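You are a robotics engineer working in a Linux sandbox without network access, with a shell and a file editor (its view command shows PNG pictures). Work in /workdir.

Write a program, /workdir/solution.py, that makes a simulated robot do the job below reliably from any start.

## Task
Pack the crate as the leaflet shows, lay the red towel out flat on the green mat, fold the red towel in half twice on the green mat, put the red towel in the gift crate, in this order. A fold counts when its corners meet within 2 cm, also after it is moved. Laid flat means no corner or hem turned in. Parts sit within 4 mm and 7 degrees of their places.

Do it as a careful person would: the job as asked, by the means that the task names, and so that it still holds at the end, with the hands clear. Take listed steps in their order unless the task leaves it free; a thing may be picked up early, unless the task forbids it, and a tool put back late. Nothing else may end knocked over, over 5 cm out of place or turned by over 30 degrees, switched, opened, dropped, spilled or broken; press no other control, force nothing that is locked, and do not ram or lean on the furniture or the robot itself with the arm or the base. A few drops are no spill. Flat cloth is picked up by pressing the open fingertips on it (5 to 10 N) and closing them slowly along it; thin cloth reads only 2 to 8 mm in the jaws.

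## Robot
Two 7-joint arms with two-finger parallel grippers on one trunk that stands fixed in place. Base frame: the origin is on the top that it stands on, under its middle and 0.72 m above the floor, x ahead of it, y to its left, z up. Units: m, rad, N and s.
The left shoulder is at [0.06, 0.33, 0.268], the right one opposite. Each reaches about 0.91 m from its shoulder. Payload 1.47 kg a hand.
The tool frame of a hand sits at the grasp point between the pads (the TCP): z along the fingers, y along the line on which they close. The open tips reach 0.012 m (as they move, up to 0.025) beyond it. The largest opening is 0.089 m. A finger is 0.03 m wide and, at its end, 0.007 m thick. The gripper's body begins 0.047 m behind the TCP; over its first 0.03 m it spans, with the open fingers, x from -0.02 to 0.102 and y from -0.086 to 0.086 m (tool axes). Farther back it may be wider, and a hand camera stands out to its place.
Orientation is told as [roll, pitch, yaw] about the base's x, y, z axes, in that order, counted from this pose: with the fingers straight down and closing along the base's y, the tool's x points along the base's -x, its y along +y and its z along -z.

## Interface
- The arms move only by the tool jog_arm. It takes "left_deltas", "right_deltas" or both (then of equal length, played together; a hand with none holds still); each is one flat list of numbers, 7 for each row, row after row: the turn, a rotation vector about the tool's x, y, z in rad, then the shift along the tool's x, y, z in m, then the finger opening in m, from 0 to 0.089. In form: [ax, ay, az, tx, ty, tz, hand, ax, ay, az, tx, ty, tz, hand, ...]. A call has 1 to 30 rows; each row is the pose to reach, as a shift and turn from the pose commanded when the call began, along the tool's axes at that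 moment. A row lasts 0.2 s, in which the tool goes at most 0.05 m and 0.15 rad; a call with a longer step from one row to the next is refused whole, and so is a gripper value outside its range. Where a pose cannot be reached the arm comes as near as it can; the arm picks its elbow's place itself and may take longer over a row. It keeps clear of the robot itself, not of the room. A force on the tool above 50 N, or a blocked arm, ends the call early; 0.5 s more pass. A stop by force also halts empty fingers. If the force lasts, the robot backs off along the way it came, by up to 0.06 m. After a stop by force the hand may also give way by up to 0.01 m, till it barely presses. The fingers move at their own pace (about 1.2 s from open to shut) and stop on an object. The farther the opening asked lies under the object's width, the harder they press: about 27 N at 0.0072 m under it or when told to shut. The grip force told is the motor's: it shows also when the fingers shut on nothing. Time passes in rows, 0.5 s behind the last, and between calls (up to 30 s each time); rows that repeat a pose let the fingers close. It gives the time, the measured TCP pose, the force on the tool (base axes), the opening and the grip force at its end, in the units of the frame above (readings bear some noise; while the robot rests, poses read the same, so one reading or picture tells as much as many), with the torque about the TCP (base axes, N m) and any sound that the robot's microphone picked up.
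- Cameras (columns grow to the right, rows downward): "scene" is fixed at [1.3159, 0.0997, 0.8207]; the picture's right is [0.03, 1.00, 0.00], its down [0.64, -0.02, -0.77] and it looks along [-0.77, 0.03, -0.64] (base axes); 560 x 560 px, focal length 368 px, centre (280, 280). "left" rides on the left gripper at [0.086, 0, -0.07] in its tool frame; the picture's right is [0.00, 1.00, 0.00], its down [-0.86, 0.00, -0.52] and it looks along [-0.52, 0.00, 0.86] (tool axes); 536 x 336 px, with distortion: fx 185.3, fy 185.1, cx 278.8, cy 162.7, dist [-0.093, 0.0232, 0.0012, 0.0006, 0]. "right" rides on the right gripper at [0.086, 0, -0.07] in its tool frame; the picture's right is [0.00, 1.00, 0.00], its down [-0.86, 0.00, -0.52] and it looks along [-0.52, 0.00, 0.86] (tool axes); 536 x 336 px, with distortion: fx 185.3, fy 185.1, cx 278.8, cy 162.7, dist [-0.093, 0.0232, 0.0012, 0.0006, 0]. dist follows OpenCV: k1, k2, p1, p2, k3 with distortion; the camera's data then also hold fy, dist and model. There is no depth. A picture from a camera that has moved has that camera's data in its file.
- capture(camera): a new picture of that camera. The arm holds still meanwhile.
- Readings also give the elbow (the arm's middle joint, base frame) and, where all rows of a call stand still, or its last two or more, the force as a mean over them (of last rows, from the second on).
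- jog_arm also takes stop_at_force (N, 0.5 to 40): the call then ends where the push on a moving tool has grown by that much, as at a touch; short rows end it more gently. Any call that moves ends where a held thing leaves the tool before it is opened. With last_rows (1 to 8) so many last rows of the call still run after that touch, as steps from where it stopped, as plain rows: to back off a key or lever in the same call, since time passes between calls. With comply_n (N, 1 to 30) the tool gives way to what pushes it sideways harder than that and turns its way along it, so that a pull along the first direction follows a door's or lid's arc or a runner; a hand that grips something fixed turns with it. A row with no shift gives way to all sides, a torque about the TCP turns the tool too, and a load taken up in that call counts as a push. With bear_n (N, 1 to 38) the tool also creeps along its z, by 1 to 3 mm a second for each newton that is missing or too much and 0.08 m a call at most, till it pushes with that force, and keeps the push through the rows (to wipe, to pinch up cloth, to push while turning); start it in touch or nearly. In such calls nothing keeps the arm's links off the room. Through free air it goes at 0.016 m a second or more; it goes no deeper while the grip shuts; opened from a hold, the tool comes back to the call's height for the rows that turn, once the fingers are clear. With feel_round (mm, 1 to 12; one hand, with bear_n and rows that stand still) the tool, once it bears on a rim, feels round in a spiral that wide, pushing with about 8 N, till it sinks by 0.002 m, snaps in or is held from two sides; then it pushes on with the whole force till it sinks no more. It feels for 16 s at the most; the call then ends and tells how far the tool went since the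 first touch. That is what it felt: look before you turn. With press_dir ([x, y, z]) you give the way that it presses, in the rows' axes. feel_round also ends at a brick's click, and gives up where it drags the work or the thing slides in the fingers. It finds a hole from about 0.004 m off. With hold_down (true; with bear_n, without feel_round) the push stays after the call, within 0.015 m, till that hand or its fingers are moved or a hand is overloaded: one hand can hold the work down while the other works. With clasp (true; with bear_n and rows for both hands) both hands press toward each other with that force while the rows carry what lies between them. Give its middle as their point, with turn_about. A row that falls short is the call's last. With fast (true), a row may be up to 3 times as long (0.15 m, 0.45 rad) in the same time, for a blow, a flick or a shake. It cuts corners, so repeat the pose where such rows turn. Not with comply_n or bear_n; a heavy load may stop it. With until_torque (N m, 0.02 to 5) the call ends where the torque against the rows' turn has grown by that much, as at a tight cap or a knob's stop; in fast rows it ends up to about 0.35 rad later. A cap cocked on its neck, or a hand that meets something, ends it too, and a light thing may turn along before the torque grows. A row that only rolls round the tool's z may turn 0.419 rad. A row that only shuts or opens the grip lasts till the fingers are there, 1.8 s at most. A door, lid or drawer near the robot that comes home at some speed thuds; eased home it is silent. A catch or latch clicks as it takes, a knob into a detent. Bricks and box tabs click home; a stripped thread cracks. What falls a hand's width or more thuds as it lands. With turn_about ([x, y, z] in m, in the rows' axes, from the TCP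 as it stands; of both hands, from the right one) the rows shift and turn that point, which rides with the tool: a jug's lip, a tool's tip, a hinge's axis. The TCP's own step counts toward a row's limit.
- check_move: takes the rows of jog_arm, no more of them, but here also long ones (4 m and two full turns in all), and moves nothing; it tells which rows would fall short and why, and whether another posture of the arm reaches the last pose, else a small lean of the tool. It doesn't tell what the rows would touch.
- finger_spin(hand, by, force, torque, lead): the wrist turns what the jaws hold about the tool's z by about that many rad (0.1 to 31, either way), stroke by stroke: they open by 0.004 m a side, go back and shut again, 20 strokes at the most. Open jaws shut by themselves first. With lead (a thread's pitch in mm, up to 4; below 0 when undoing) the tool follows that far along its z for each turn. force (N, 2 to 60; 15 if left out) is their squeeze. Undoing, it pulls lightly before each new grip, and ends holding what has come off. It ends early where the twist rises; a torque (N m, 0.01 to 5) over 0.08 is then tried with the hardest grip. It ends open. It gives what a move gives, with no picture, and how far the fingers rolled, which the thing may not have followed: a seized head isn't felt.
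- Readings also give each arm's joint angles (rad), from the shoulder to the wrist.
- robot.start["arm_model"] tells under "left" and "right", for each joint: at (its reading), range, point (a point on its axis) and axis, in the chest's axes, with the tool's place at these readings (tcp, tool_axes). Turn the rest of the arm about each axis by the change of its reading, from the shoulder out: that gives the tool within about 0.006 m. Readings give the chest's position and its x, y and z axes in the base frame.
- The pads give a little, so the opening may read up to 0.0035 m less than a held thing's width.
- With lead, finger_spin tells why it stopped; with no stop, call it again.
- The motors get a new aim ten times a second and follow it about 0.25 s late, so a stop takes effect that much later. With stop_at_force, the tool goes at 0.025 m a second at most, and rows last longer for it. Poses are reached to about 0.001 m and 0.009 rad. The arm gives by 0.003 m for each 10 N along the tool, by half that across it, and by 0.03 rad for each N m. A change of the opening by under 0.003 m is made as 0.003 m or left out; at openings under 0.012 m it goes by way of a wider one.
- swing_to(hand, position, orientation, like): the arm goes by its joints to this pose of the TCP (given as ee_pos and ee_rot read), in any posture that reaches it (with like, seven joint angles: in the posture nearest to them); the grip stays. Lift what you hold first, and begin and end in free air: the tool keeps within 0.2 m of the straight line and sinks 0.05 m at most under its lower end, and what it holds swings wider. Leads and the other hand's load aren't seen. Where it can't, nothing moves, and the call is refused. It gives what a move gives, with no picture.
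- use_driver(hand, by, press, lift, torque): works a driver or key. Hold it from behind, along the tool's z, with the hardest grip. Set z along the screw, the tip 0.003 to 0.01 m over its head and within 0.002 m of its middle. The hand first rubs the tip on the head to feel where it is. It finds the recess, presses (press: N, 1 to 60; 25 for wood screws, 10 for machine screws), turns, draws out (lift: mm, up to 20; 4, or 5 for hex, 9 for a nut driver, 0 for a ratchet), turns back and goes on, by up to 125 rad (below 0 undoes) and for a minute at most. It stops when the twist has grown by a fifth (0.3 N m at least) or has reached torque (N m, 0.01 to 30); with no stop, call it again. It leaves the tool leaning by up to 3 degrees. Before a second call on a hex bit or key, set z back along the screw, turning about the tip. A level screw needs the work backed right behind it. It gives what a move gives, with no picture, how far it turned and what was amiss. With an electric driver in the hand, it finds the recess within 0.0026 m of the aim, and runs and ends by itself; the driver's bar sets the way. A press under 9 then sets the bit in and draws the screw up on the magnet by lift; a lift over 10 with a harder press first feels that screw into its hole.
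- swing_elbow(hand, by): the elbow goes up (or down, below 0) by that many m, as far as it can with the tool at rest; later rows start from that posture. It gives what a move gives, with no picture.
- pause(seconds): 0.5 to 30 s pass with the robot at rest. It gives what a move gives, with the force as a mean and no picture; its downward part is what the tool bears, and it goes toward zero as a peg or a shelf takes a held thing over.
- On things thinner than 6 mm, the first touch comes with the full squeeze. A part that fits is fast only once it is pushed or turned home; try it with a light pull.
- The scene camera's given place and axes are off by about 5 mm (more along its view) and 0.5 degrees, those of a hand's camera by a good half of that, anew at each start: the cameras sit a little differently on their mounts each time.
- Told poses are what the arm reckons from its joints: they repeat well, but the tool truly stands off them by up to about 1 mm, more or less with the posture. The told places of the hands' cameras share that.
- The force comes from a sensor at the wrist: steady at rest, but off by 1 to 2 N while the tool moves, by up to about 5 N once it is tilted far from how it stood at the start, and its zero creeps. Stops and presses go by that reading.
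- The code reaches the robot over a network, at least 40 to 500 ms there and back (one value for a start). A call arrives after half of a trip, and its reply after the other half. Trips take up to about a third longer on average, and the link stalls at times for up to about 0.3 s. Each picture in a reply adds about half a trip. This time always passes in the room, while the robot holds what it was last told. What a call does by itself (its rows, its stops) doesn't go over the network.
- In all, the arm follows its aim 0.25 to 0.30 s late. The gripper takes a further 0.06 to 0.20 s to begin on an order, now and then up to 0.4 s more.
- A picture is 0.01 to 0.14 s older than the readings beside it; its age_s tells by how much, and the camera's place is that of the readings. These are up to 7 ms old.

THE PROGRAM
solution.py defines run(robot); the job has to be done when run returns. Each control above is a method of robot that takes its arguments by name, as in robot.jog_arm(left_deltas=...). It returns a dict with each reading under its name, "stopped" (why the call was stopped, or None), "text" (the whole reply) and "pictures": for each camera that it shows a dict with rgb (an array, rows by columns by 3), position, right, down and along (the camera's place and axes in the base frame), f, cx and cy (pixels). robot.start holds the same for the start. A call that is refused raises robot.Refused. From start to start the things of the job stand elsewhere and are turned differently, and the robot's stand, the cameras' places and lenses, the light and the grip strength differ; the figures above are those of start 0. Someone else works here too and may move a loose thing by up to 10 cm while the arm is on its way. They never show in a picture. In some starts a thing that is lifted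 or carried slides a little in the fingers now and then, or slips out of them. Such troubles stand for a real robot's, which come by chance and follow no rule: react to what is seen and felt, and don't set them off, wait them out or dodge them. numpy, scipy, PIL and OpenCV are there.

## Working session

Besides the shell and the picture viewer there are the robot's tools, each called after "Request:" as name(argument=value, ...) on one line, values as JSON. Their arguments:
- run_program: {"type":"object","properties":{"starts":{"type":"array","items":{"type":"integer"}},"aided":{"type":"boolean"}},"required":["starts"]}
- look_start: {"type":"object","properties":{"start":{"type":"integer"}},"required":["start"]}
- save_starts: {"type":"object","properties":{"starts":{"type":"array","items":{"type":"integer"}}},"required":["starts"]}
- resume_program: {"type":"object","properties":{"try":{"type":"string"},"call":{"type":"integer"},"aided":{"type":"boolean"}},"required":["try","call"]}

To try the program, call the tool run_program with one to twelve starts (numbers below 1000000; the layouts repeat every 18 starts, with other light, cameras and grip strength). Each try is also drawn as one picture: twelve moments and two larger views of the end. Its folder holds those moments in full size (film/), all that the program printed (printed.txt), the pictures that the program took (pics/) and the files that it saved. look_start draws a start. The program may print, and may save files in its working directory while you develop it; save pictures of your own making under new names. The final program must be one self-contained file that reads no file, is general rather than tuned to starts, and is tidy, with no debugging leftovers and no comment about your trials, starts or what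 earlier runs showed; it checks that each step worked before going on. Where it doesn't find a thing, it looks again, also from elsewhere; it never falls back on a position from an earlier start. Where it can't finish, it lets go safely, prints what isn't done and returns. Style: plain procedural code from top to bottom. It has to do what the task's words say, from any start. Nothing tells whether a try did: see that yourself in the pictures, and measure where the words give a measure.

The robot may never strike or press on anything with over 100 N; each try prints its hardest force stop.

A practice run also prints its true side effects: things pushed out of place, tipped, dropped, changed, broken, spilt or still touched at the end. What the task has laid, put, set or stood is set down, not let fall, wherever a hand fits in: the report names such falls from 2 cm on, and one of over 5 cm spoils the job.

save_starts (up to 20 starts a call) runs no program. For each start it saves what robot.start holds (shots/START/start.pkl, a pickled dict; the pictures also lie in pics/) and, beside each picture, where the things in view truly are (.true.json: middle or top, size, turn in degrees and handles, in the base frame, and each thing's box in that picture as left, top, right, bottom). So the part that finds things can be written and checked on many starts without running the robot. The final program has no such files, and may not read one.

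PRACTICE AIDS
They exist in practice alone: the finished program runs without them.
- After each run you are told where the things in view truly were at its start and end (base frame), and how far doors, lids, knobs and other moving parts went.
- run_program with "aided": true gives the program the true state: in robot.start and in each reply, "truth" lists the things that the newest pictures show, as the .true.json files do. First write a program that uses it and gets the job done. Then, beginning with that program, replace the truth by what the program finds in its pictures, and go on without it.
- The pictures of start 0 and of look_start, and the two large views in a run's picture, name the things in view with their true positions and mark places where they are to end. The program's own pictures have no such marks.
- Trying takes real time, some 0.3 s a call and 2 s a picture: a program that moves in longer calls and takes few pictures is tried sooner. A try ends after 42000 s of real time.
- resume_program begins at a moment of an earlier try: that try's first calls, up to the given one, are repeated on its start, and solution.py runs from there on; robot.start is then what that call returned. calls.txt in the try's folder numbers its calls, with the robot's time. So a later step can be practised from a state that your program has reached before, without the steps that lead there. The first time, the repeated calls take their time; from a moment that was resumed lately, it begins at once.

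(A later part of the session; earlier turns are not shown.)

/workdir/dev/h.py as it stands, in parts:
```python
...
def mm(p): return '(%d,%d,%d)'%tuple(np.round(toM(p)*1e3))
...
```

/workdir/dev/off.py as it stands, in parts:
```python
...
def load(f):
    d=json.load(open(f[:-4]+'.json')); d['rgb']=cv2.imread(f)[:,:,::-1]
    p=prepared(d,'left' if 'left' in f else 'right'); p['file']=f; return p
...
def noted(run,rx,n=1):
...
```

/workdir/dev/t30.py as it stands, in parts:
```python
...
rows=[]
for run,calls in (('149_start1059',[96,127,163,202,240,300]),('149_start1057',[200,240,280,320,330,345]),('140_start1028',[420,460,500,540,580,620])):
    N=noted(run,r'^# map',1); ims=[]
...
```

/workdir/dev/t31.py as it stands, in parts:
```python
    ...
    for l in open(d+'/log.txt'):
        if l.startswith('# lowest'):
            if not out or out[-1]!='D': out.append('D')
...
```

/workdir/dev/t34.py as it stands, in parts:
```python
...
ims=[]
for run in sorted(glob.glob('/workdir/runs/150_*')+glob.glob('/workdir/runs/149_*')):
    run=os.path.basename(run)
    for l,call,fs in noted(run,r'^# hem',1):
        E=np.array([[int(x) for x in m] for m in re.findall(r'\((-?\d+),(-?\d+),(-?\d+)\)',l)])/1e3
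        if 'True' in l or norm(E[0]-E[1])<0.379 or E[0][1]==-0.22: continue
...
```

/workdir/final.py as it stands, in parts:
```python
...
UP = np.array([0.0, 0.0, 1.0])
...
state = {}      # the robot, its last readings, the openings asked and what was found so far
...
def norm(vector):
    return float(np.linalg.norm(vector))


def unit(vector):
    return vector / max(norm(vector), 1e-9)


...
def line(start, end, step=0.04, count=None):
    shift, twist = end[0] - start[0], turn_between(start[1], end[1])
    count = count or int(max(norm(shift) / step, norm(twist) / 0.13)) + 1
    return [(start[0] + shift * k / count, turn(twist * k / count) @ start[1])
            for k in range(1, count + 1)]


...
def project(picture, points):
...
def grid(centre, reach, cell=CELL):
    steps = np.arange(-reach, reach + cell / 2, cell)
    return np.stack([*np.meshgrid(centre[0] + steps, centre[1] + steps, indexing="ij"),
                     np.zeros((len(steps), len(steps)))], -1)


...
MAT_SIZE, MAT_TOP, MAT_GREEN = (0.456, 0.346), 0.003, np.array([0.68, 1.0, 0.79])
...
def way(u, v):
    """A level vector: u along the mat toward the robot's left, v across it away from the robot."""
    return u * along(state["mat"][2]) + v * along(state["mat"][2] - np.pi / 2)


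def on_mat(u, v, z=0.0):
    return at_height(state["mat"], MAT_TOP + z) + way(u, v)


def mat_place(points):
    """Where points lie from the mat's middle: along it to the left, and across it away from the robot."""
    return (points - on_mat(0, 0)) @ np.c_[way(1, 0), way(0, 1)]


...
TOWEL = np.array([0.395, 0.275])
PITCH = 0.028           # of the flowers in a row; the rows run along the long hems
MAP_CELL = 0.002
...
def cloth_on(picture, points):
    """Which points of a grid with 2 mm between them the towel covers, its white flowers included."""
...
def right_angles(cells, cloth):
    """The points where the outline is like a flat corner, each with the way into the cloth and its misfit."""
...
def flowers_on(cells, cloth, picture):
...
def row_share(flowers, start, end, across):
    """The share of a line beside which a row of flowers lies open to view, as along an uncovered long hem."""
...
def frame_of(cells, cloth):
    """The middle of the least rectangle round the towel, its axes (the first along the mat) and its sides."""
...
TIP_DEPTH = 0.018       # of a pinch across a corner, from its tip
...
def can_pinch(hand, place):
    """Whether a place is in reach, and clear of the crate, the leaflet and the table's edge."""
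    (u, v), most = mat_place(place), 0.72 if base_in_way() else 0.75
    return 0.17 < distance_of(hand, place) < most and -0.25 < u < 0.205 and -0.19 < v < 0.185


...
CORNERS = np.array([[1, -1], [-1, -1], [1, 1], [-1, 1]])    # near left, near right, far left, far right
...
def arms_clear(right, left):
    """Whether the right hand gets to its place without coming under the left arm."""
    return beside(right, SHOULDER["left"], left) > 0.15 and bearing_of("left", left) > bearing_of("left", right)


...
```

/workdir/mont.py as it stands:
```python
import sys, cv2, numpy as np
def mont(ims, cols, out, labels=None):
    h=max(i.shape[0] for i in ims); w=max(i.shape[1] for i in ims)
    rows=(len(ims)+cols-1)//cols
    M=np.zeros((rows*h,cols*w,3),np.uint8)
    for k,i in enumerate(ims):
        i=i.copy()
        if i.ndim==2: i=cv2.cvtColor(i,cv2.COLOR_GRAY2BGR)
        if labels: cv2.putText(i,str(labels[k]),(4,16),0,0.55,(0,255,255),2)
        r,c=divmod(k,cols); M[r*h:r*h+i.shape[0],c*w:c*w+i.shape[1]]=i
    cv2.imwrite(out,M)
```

View /workdir/viz/a.png

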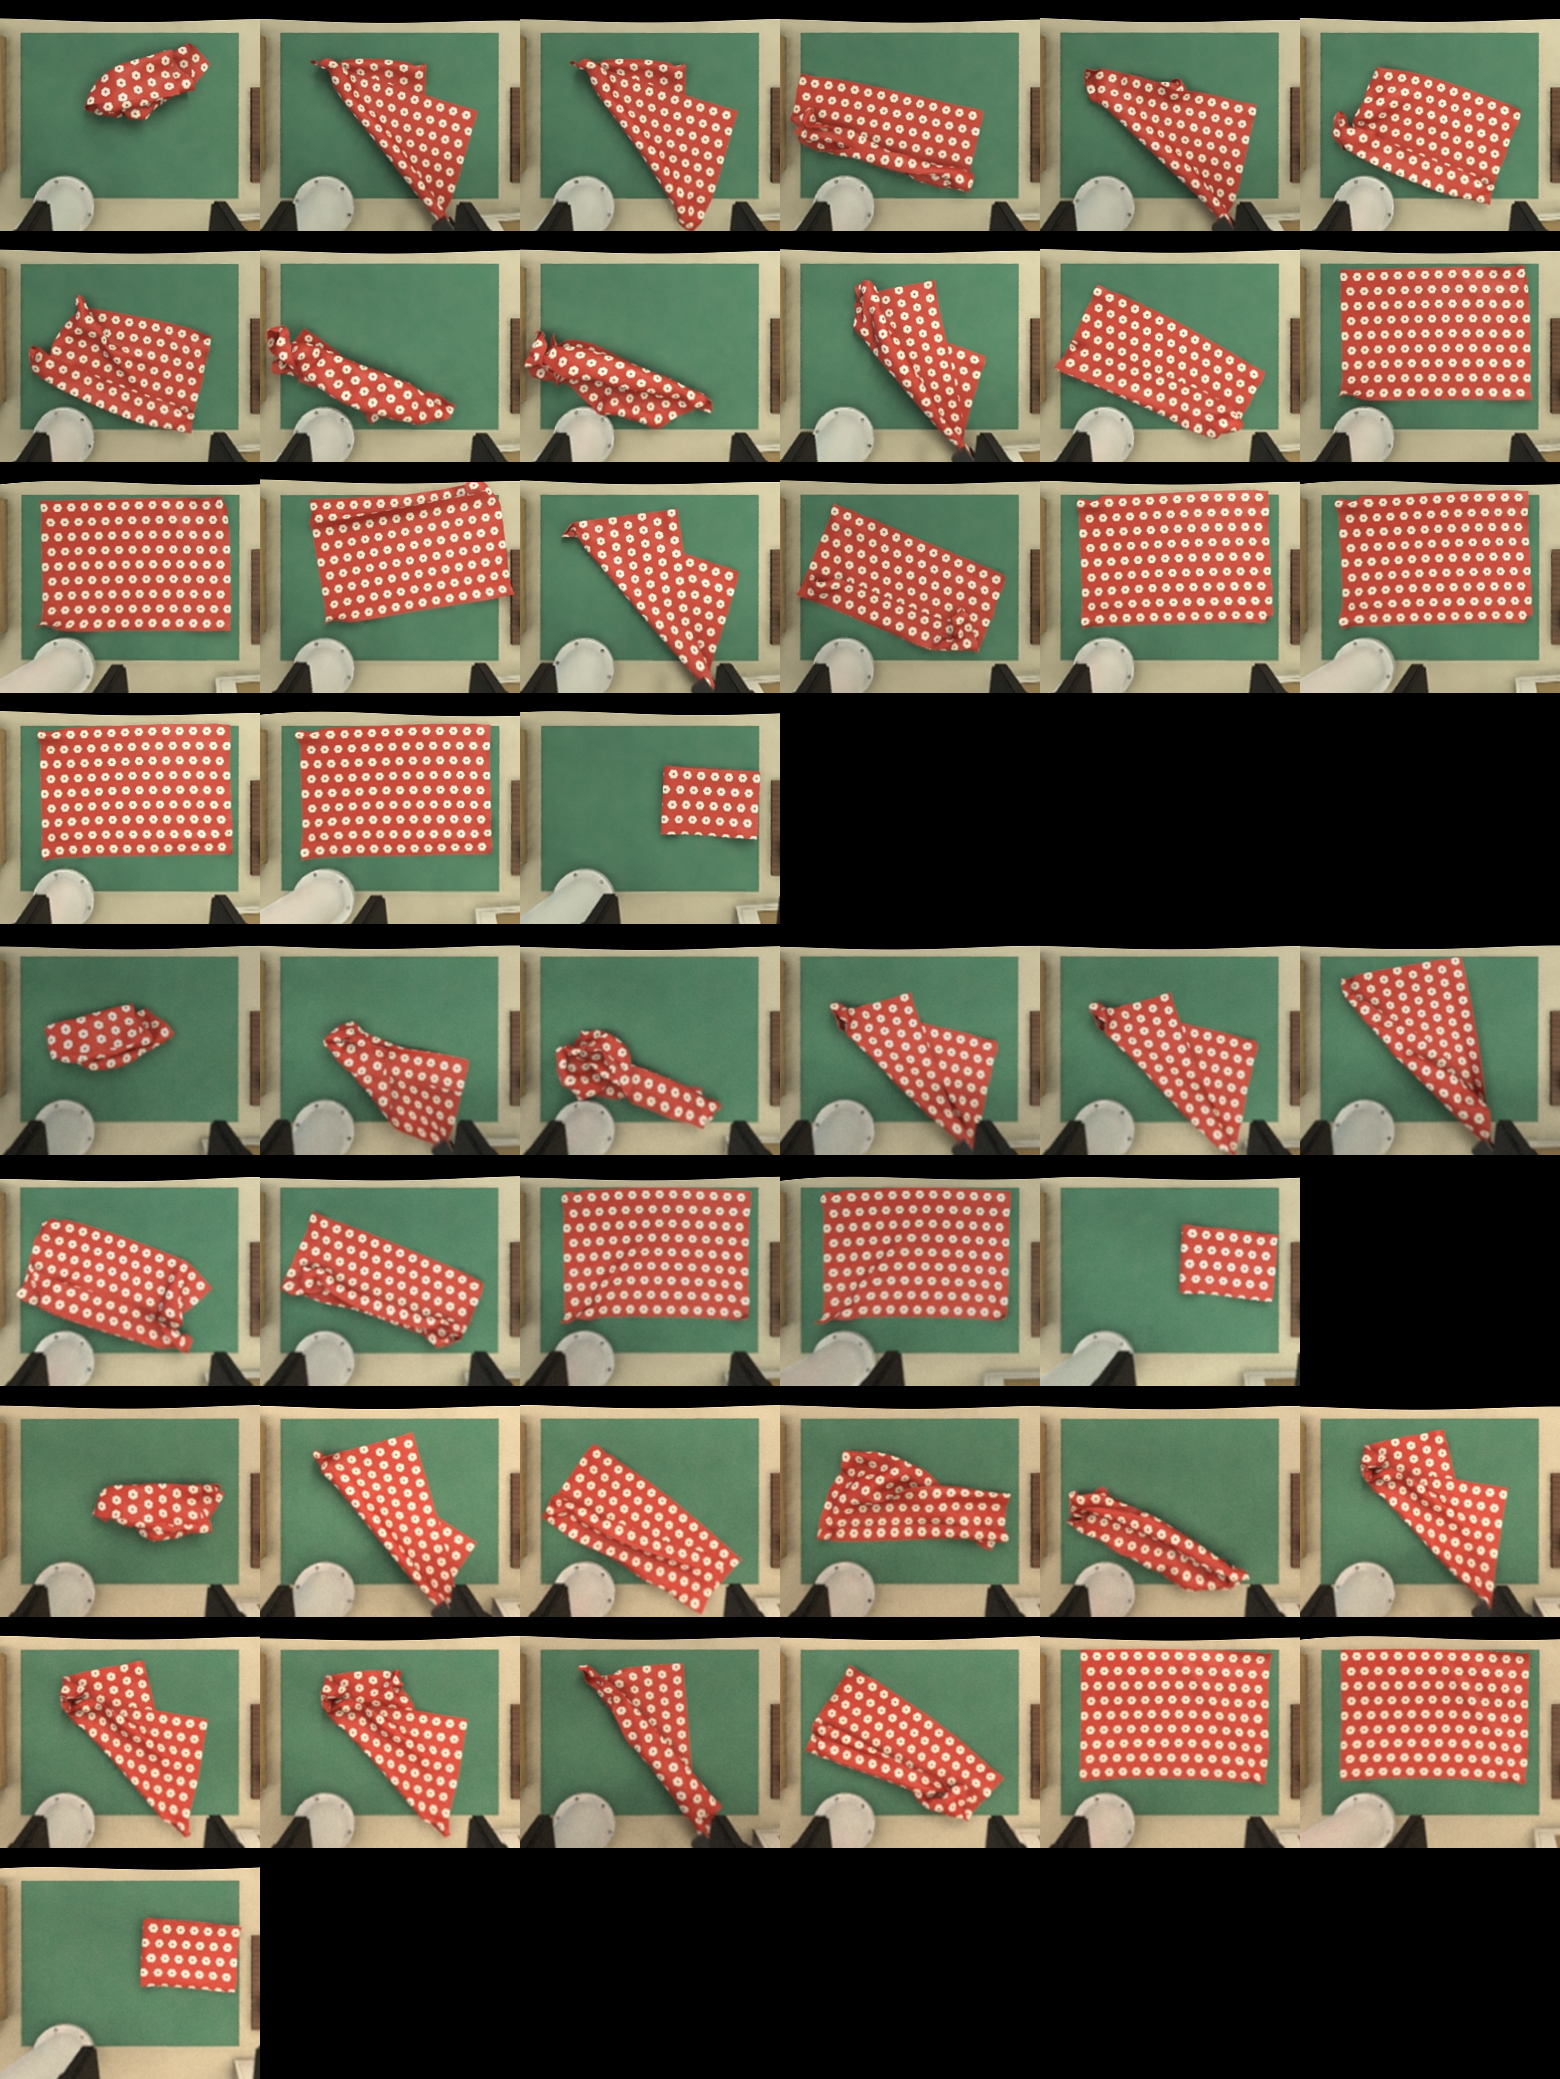

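```bash
cd /workdir; mkdir -p bak/150 && cp src/*.py bak/150/; cd dev; cat > t36.py <<'E'
from off import *
import dev.h as H
H.note=lambda *a:0
ims=[]
for run in sorted(glob.glob('/workdir/runs/150_*')+glob.glob('/workdir/runs/14[89]_*')):
    run=os.path.basename(run); N=noted(run,r'^# (map|lowest|laid|hem|TROUBLE)',1)
    if int(run.split('start')[1])%18==7: continue
    for i,(l,call,fs) in enumerate(N):
        if not(l.startswith('# map') and N[i-1][0].startswith('# laid') and N[i-2][0].startswith('# lowest')): continue
        nx=N[i+1][0] if i+1<len(N) else ''
        E=np.array([[int(x) for x in m] for m in re.findall(r'\((-?\d+),(-?\d+),(-?\d+)\)',nx)])/1e3 if nx.startswith('# hem') else []
        if len(E) and abs(E[0][1]+0.22)<0.003: continue
        p=load(fs[-1]); cells=grid(on_mat(0,0.035),0.4,MAP_CELL)+(MAT_TOP+0.002)*UP; cloth=cloth_on(p,cells); R=right_angles(cells,cloth)
        hu,hv=0.26,0.21; u=np.linspace(hu,-hu,312); v=np.linspace(hv,-hv,252)
        P=on_mat(0,0,0.002)+u[None,:,None]*way(1,0)+v[:,None,None]*way(0,1); uv=project(p,P).astype(np.float32)
        im=cv2.remap(cv2.imread(fs[-1]),uv[...,0],uv[...,1],cv2.INTER_CUBIC)
        px=lambda c:(int((hu-c[0])/2/hu*312),int((hv-c[1])/2/hv*252))
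        for c in R: cv2.circle(im,px(mat_place(c[0])),2,(255,255,0),-1); cv2.putText(im,'%.2f'%c[2],px(mat_place(c[0])),0,0.35,(0,0,0),1)
        if len(E): cv2.line(im,px(E[0]),px(E[1]),(255,0,0),1)
        cv2.putText(im,f'{run[:3]} {run[-4:]} {call}',(3,245),0,0.5,(255,0,0),2); ims.append(im)
ims+=[ims[0]*0]*(-len(ims)%5)
cv2.imwrite('/workdir/viz/a.png',np.vstack([np.hstack(ims[i:i+5]) for i in range(0,len(ims),5)]))
E
python t36.py
```

```text
(no output)
```

View /workdir/viz/a.png

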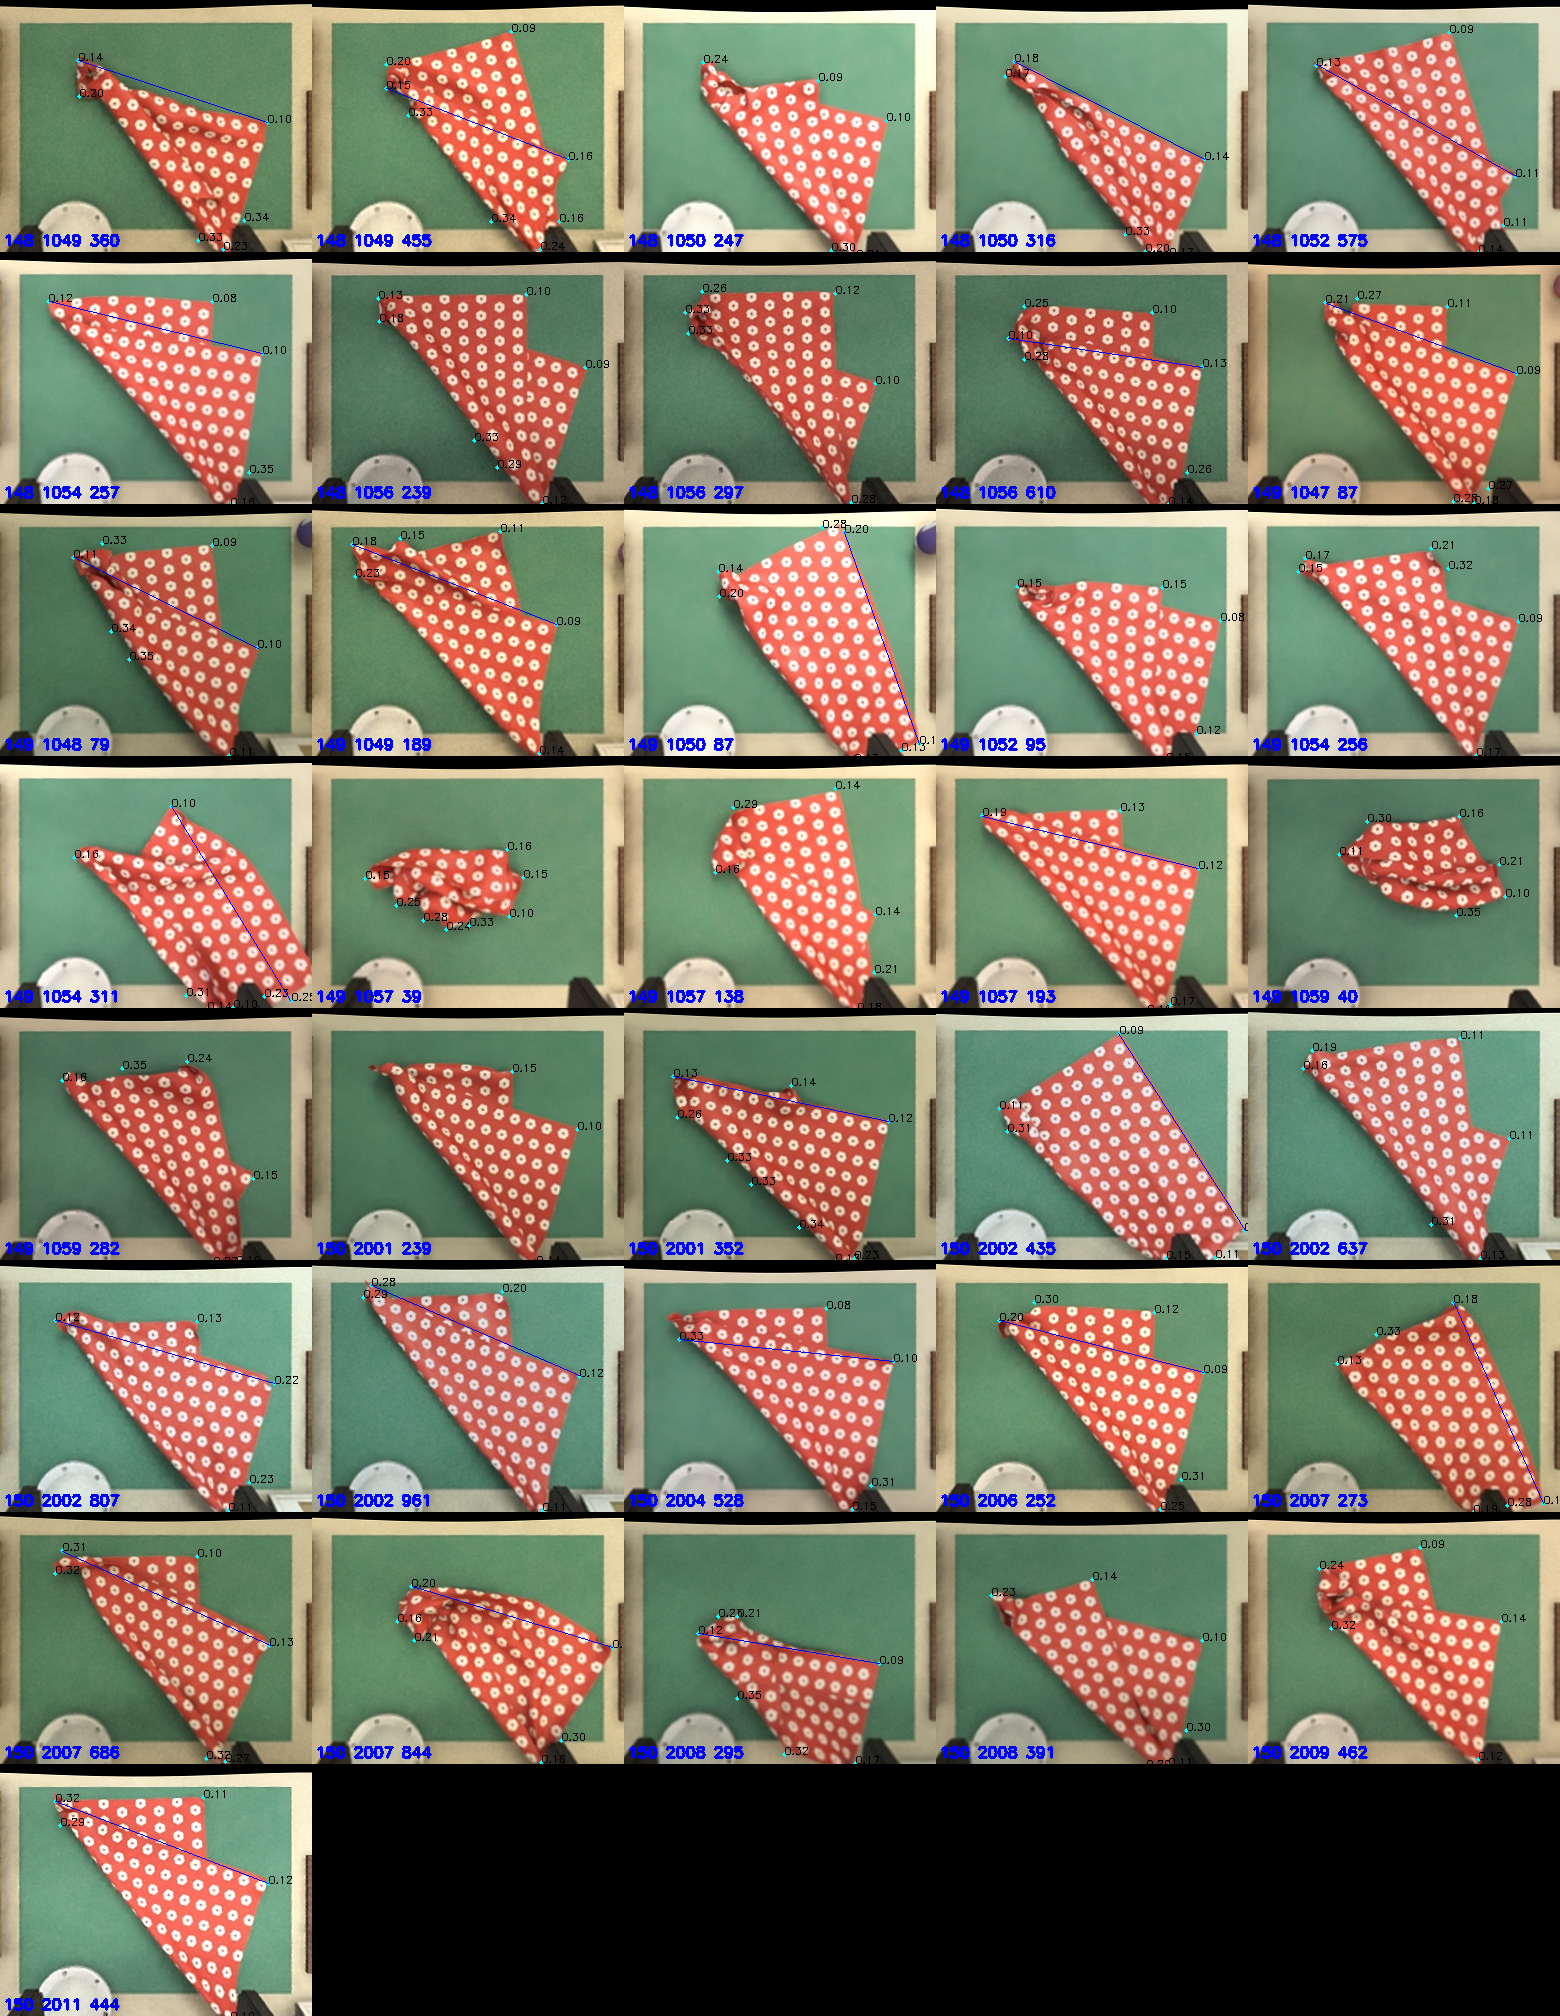

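```bash
cd /workdir/dev; cat > t37.py <<'E'
from off import *
ims=[]
for run,want in (('148_start1050',247),('148_start1056',239),('148_start1056',297),('149_start1052',95),('149_start1054',256),('149_start1057',138),('149_start1059',282),('150_start2001',239),('150_start2002',637),('150_start2008',391),('150_start2009',462),('150_start2004',528)):
    l,call,fs=[n for n in noted(run,r'^# map',1) if n[1]==want][0]
    p=load(fs[-1]); cells=grid(on_mat(0,0.035),0.4,MAP_CELL)+(MAT_TOP+0.002)*UP; cloth=cloth_on(p,cells); R=right_angles(cells,cloth); fl=flowers_on(cells,cloth,p)
    held=on_mat(-0.125,-0.22,0.002); held[2]=cells[0,0,2]
    print(run,call,l[6:75])
    for r in [c for c in R if norm(c[0]-held)>0.1]+[(held,unit(cells[cloth].mean(0)-held),None)]:
        for lf in R:
            L,hem=norm(lf[0]-r[0]),unit(lf[0]-r[0])
            if L<0.28 or mat_place(r[0])[0]>-0.1 or mat_place(lf[0])[1]<-0.1: continue
            across=np.cross(UP,hem)*np.sign(np.cross(hem,r[1]+lf[1])[2])
            print('   ',mm(r[0]),mm(lf[0]),'L %.3f dir %.2f %.2f share %.2f mis %.2f'%(L,r[1]@hem,-lf[1]@hem,row_share(fl,r[0],lf[0],across),lf[2]),'' if arms_clear(r[0],lf[0]) else 'ARMS',''if can_pinch('left',lf[0]+TIP_DEPTH*lf[1]) else 'NOL',''if r[2] is None or can_pinch('right',r[0]+TIP_DEPTH*r[1]) else 'NOR')
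    hu,hv=0.22,0.22; u=np.linspace(hu,-hu,390); v=np.linspace(hv,-hv,390)-0.03
    P=on_mat(0,0,0.002)+u[None,:,None]*way(1,0)+v[:,None,None]*way(0,1); uv=project(p,P).astype(np.float32)
    im=cv2.remap(cv2.imread(fs[-1]),uv[...,0],uv[...,1],cv2.INTER_CUBIC)
    px=lambda c:(int((hu-c[0])/2/hu*390),int((hv-0.03-c[1])/2/hv*390))
    for a in fl:
        for b in fl:
            if abs(norm(a-b)-PITCH)<0.0025: cv2.line(im,px(mat_place(a)),px(mat_place(b)),(255,0,0),1)
    cv2.putText(im,f'{run[:3]} {run[-4:]} {call}',(3,380),0,0.5,(255,0,0),2); ims.append(im)
cv2.imwrite('/workdir/viz/a.png',np.vstack([np.hstack(ims[i:i+4]) for i in range(0,len(ims),4)]))
E
python t37.py
```

```text
148_start1050 247 ('(-63,41,8) (-139,-236,34) (-181,9,1) (104,100,24)', 0.45, 0.056)
    (-178,10,2) (127,106,2) L 0.320 dir 0.64 0.77 share 0.47 mis 0.24   
    (-125,-220,2) (127,106,2) L 0.412 dir 0.97 1.00 share 0.63 mis 0.24   
    (-125,-220,2) (-64,76,2) L 0.302 dir 0.98 0.55 share 0.58 mis 0.09   
148_start1056 239 ('(-100,141,1) (-133,-229,17) (-199,18,1) (130,109,36)', 0.56, 0.048)
    (-197,17,2) (147,94,2) L 0.352 dir 0.77 0.70 share 0.44 mis 0.18   
    (-197,17,2) (149,132,2) L 0.364 dir 0.70 0.97 share 0.18 mis 0.13   
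    (-125,-220,2) (147,94,2) L 0.416 dir 0.93 0.14 share 0.29 mis 0.18   
    (-125,-220,2) (149,132,2) L 0.446 dir 0.95 0.94 share 0.50 mis 0.13   
    (-125,-220,2) (-97,138,2) L 0.360 dir 0.96 0.65 share 0.62 mis 0.10   
148_start1056 297 ('(108,101,28) (-161,-7,1) (-132,-230,10) (-90,144,1)', 0.51, 0.038)
    (-160,-8,2) (153,74,2) L 0.323 dir 0.74 0.81 share 0.11 mis 0.33   
    (-160,-8,2) (157,110,2) L 0.338 dir 0.67 1.00 share 0.10 mis 0.33   
    (-160,-8,2) (129,144,2) L 0.326 dir 0.58 0.82 share 0.09 mis 0.26   
    (-125,-220,2) (153,74,2) L 0.405 dir 0.94 0.38 share 0.32 mis 0.33   
    (-125,-220,2) (157,110,2) L 0.434 dir 0.96 0.82 share 0.35 mis 0.33   
    (-125,-220,2) (129,144,2) L 0.444 dir 0.98 0.99 share 0.60 mis 0.26   
    (-125,-220,2) (-92,141,2) L 0.363 dir 0.95 0.56 share 0.65 mis 0.12   
149_start1052 95 ('(-120,72,1) (-165,-241,-2) (-218,16,1) (93,73,39)', 0.54, 0.05)
    (-214,17,2) (124,72,2) L 0.342 dir 0.74 0.92 share 0.49 mis 0.15   
    (-125,-220,2) (124,72,2) L 0.384 dir 0.92 0.96 share 0.16 mis 0.15   
    (-125,-220,2) (-117,70,2) L 0.290 dir 0.96 0.61 share 0.71 mis 0.15   
149_start1054 256 ('(176,97,1) (-193,14,1) (-133,-229,37) (-45,118,25)', 0.52, 0.05)
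    (-191,14,2) (175,97,2) L 0.376 dir 0.77 0.88 share 0.29 mis 0.15   
    (-191,14,2) (164,120,2) L 0.370 dir 0.72 0.69 share 0.28 mis 0.17   
    (-125,-220,2) (175,97,2) L 0.437 dir 0.93 0.48 share 0.42 mis 0.15   
    (-125,-220,2) (164,120,2) L 0.446 dir 0.95 0.97 share 0.49 mis 0.17   
    (-125,-220,2) (-73,103,2) L 0.327 dir 0.97 0.21 share 0.72 mis 0.32   
    (-125,-220,2) (-47,135,2) L 0.364 dir 0.99 0.77 share 0.75 mis 0.21   
149_start1057 138 ('(52,32,15) (-160,-55,1) (-164,-238,-2) (-99,152,1)', 0.54, 0.054)
    (-160,-54,2) (78,124,2) L 0.297 dir 0.53 0.94 share 0.52 mis 0.29   
    (-125,-220,2) (107,15,2) L 0.331 dir 0.92 -0.11 share 0.53 mis 0.16   
    (-125,-220,2) (78,124,2) L 0.399 dir 0.99 1.00 share 0.46 mis 0.29   
    (-125,-220,2) (-92,155,2) L 0.377 dir 0.96 0.90 share 0.62 mis 0.14   
149_start1059 282 ('(-163,-64,1) (130,86,1) (-38,110,1) (-156,-209,-2)', 0.46, 0.049)
    (-163,-74,2) (156,89,2) L 0.357 dir 0.87 0.98 share 0.22 mis 0.16   
    (-163,-74,2) (55,110,2) L 0.285 dir 0.73 0.76 share 0.20 mis 0.35   
    (-125,-220,2) (156,89,2) L 0.417 dir 0.96 0.84 share 0.91 mis 0.16   
    (-125,-220,2) (55,110,2) L 0.376 dir 1.00 0.94 share 0.93 mis 0.35   
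    (-125,-220,2) (-52,121,2) L 0.349 dir 0.97 0.99 share 0.77 mis 0.24   
150_start2001 239 
    (-125,-220,2) (-75,104,2) L 0.328 dir 0.97 0.59 share 0.17 mis 0.15   
150_start2002 637 
    (-175,-7,2) (167,109,2) L 0.361 dir 0.70 0.89 share 0.17 mis 0.16   
    (-175,-7,2) (153,140,2) L 0.360 dir 0.63 0.84 share 0.16 mis 0.19   
    (-125,-220,2) (167,109,2) L 0.439 dir 0.94 0.54 share 0.50 mis 0.16   
    (-125,-220,2) (153,140,2) L 0.454 dir 0.96 1.00 share 0.66 mis 0.19   
    (-125,-220,2) (-93,159,2) L 0.381 dir 0.95 0.72 share 0.62 mis 0.11   
150_start2008 391 
    (-184,-5,2) (168,71,2) L 0.360 dir 0.71 0.99 share 0.57 mis 0.23   
    (-125,-220,2) (168,71,2) L 0.413 dir 0.95 0.92 share 0.75 mis 0.23   
    (-125,-220,2) (0,97,2) L 0.341 dir 0.99 0.66 share 0.70 mis 0.14   
150_start2009 462 
    (-163,28,2) (122,15,2) L 0.285 dir 0.80 0.66 share 0.90 mis 0.32   
    (-163,28,2) (140,116,2) L 0.315 dir 0.57 0.92 share 0.66 mis 0.24   
    (-125,-220,2) (122,15,2) L 0.341 dir 0.94 -0.08 share 0.67 mis 0.32   
    (-125,-220,2) (140,116,2) L 0.428 dir 0.98 0.98 share 0.63 mis 0.24   
    (-125,-220,2) (-28,151,2) L 0.383 dir 0.98 0.67 share 0.23 mis 0.09   
150_start2004 528 
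    (-189,41,2) (167,77,2) L 0.358 dir 0.78 0.55 share 1.00 mis 0.33   
    (-125,-220,2) (167,77,2) L 0.416 dir 0.92 -0.12 share 0.34 mis 0.33   
    (-125,-220,2) (-78,130,2) L 0.353 dir 0.97 0.61 share 0.25 mis 0.08   
```

View /workdir/viz/a.png

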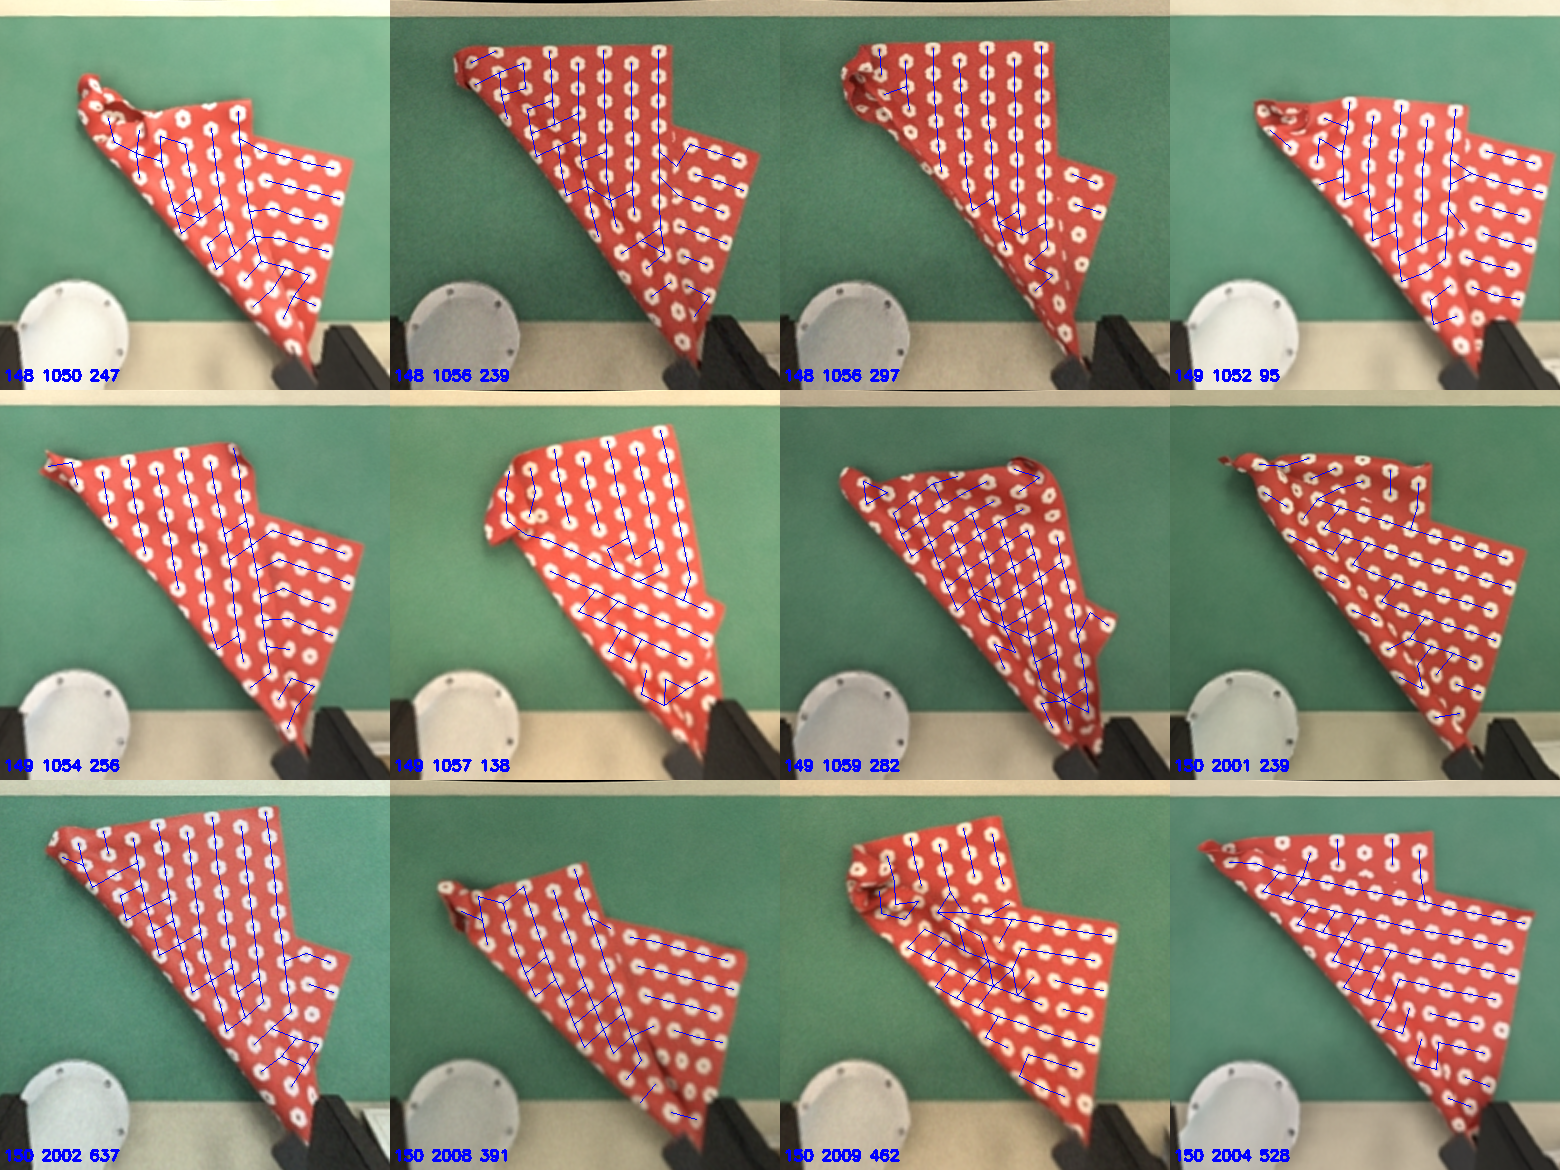

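```bash
cd /workdir/dev; cat > t38.py <<'E'
from off import *
def parts(cells, cloth):
    middle, axes, sides = frame_of(cells, cloth); G=[]
    for signs in CORNERS:
        out = signs * ((cells[cloth] - middle) @ axes.T) - sides / 2
        width = np.clip(1 - abs(out[:, 0] + 0.028) / 0.02, 0, 1).sum() * MAP_CELL ** 2 / 0.02
        out = out[(out > -0.06).all(1)]
        gap = (out.max(0).sum() - out.sum(1).max()) / 2 ** 0.5 if len(out) else 1.0
        G.append((gap,(signs[1] < 0) * (TOWEL[1] - width),middle+(signs*sides/2)@axes))
    return G
ims=[]
for run in sorted(glob.glob('/workdir/runs/150_*')+glob.glob('/workdir/runs/14[0189]_*')):
    run=os.path.basename(run); N=noted(run,r'^# (map|gaps)',2)
    for i,(l,call,fs) in enumerate(N):
        if not l.startswith('# gaps'): continue
        C=np.array([[int(x) for x in m] for m in re.findall(r'\((-?\d+),(-?\d+),(-?\d+)\)',N[i-1][0])])
        cells=grid(on_mat(0,0.035),0.4,MAP_CELL)+(MAT_TOP+0.002)*UP; P=[load(f) for f in fs]; G=[parts(cells,cloth_on(p,cells)) for p in P]
        for k in range(4):
            g,w,c=G[k%2][k]
            if not (0.0085<max(g,w)<0.019): continue
            c=mat_place(c)-0.015*CORNERS[k]; h=0.04; u=np.linspace(h,-h,170)+c[0]; v=np.linspace(h,-h,170)+c[1]
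            Q=on_mat(0,0,0.002)+u[None,:,None]*way(1,0)+v[:,None,None]*way(0,1); uv=project(P[k%2],Q).astype(np.float32)
            im=cv2.remap(cv2.imread(fs[k%2]),uv[...,0],uv[...,1],cv2.INTER_CUBIC)
            z=C[np.argmin(np.linalg.norm(C[:,:2]-c*1e3,axis=1)),2] if len(C) else '?'
            im=np.vstack([im,np.zeros((30,170,3),np.uint8)])
            cv2.putText(im,f'{run[:3]} {run[-4:]} {call}',(3,182),0,0.4,(255,255,255),1); cv2.putText(im,f'tip{g*1e3:.1f} w{w*1e3:.0f} z{z}',(3,196),0,0.45,(0,255,255),1); ims.append((g,im))
ims=[i for g,i in sorted(ims,key=lambda x:x[0])]
ims+=[ims[0]*0]*(-len(ims)%9)
cv2.imwrite('/workdir/viz/a.png',np.vstack([np.hstack(ims[i:i+9]) for i in range(0,len(ims),9)]))
E
python t38.py
```

```text
(no output)
```

View /workdir/viz/a.png

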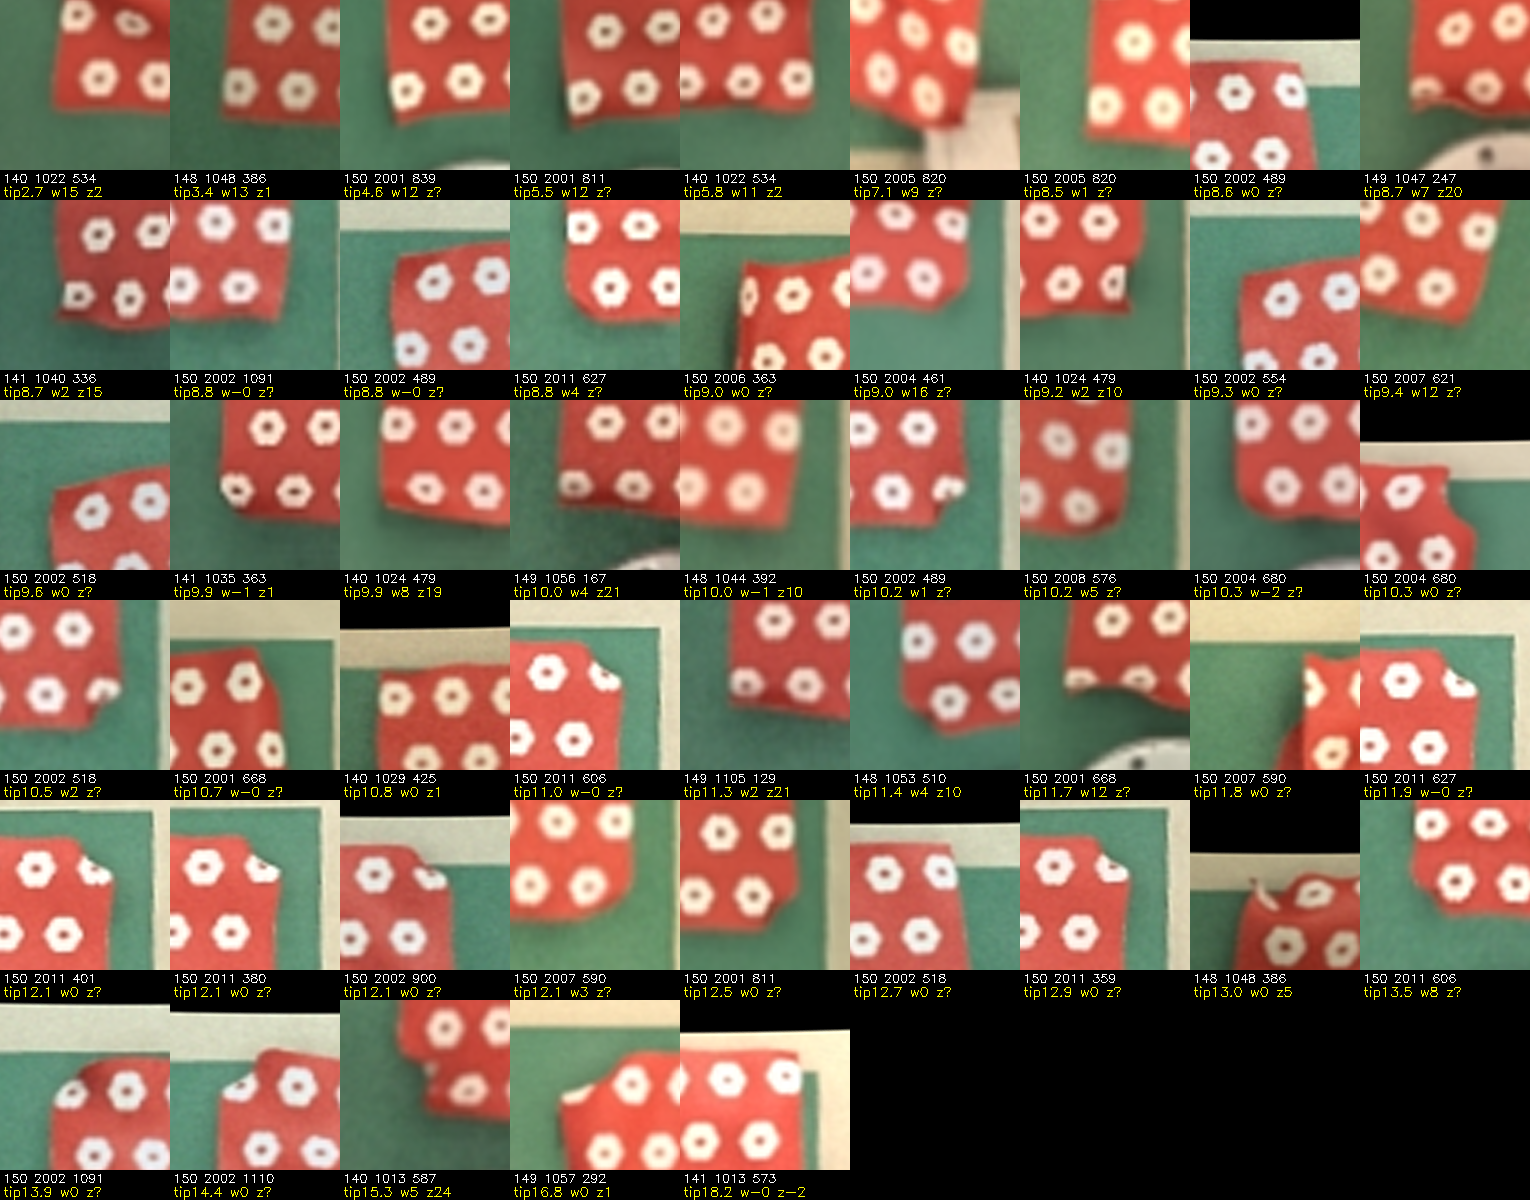

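```bash
cd /workdir/dev; cat > t39.py <<'E'
from off import *
def parts(cells, cloth):
    middle, axes, sides = frame_of(cells, cloth); G=[]
    for signs in CORNERS:
        out = signs * ((cells[cloth] - middle) @ axes.T) - sides / 2
        out = out[(out > -0.06).all(1)]
        gap = (out.max(0).sum() - out.sum(1).max()) / 2 ** 0.5
        z=out@(1,1j); best=1
        for a in np.arange(-0.3,0.31,0.05):
            w=z*np.exp(1j*a); d=(w.real+w.imag); w=w[d>d.max()-WIN]
            best=min(best,(w.real.max()+w.imag.max()-d.max())/2**.5)
        G.append((gap,best,middle+(signs*sides/2)@axes))
    return G
WIN=float(sys.argv[1])
ims=[]
import pickle
if not os.path.exists('/tmp/gapset.pkl'):
  S=[]
  for run in sorted(glob.glob('/workdir/runs/150_*')+glob.glob('/workdir/runs/14[0189]_*')):
    run=os.path.basename(run); N=noted(run,r'^# (map|gaps)',2)
    for i,(l,call,fs) in enumerate(N):
        if not l.startswith('# gaps'): continue
        C=np.array([[int(x) for x in m] for m in re.findall(r'\((-?\d+),(-?\d+),(-?\d+)\)',N[i-1][0])])
        cells=grid(on_mat(0,0.035),0.4,MAP_CELL)+(MAT_TOP+0.002)*UP; P=[load(f) for f in fs]; CL=[cloth_on(p,cells) for p in P]; G=[parts(cells,c) for c in CL]; I=[]
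        for k in range(4):
            c=G[k%2][k][2]
            c=mat_place(c)-0.015*CORNERS[k]; h=0.04; u=np.linspace(h,-h,170)+c[0]; v=np.linspace(h,-h,170)+c[1]
            Q=on_mat(0,0,0.002)+u[None,:,None]*way(1,0)+v[:,None,None]*way(0,1); uv=project(P[k%2],Q).astype(np.float32)
            im=cv2.remap(cv2.imread(fs[k%2]),uv[...,0],uv[...,1],cv2.INTER_CUBIC)
            I.append((im,C[np.argmin(np.linalg.norm(C[:,:2]-c*1e3,axis=1)),2] if len(C) else '?'))
        S.append((run,call,state['mat'].copy(),CL,I))
  pickle.dump(S,open('/tmp/gapset.pkl','wb'))
for run,call,mat,CL,I in pickle.load(open('/tmp/gapset.pkl','rb')):
    state['mat']=mat; cells=grid(on_mat(0,0.035),0.4,MAP_CELL)+(MAT_TOP+0.002)*UP; G=[parts(cells,c) for c in CL]
    for k,(im,z) in enumerate(I):
        g,b,c=G[k%2][k]
        im=np.vstack([im,np.zeros((30,170,3),np.uint8)])
        cv2.putText(im,f'{run[:3]} {run[-4:]} {call}',(3,182),0,0.4,(255,255,255),1); cv2.putText(im,f'{b*1e3:.1f} old{g*1e3:.1f} z{z}',(3,196),0,0.45,(0,255,255),1); ims.append((b,im))
print(len(ims),np.percentile([b for b,i in ims],[10,50,75,90]))
ims=[i for g,i in sorted(ims,key=lambda x:x[0])][-45:]
cv2.imwrite('/workdir/viz/a.png',np.vstack([np.hstack(ims[i:i+9]) for i in range(0,len(ims),9)]))
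E
python t39.py 0.03
```

```text
272 [0.0017 0.0037 0.0055 0.009 ]
```

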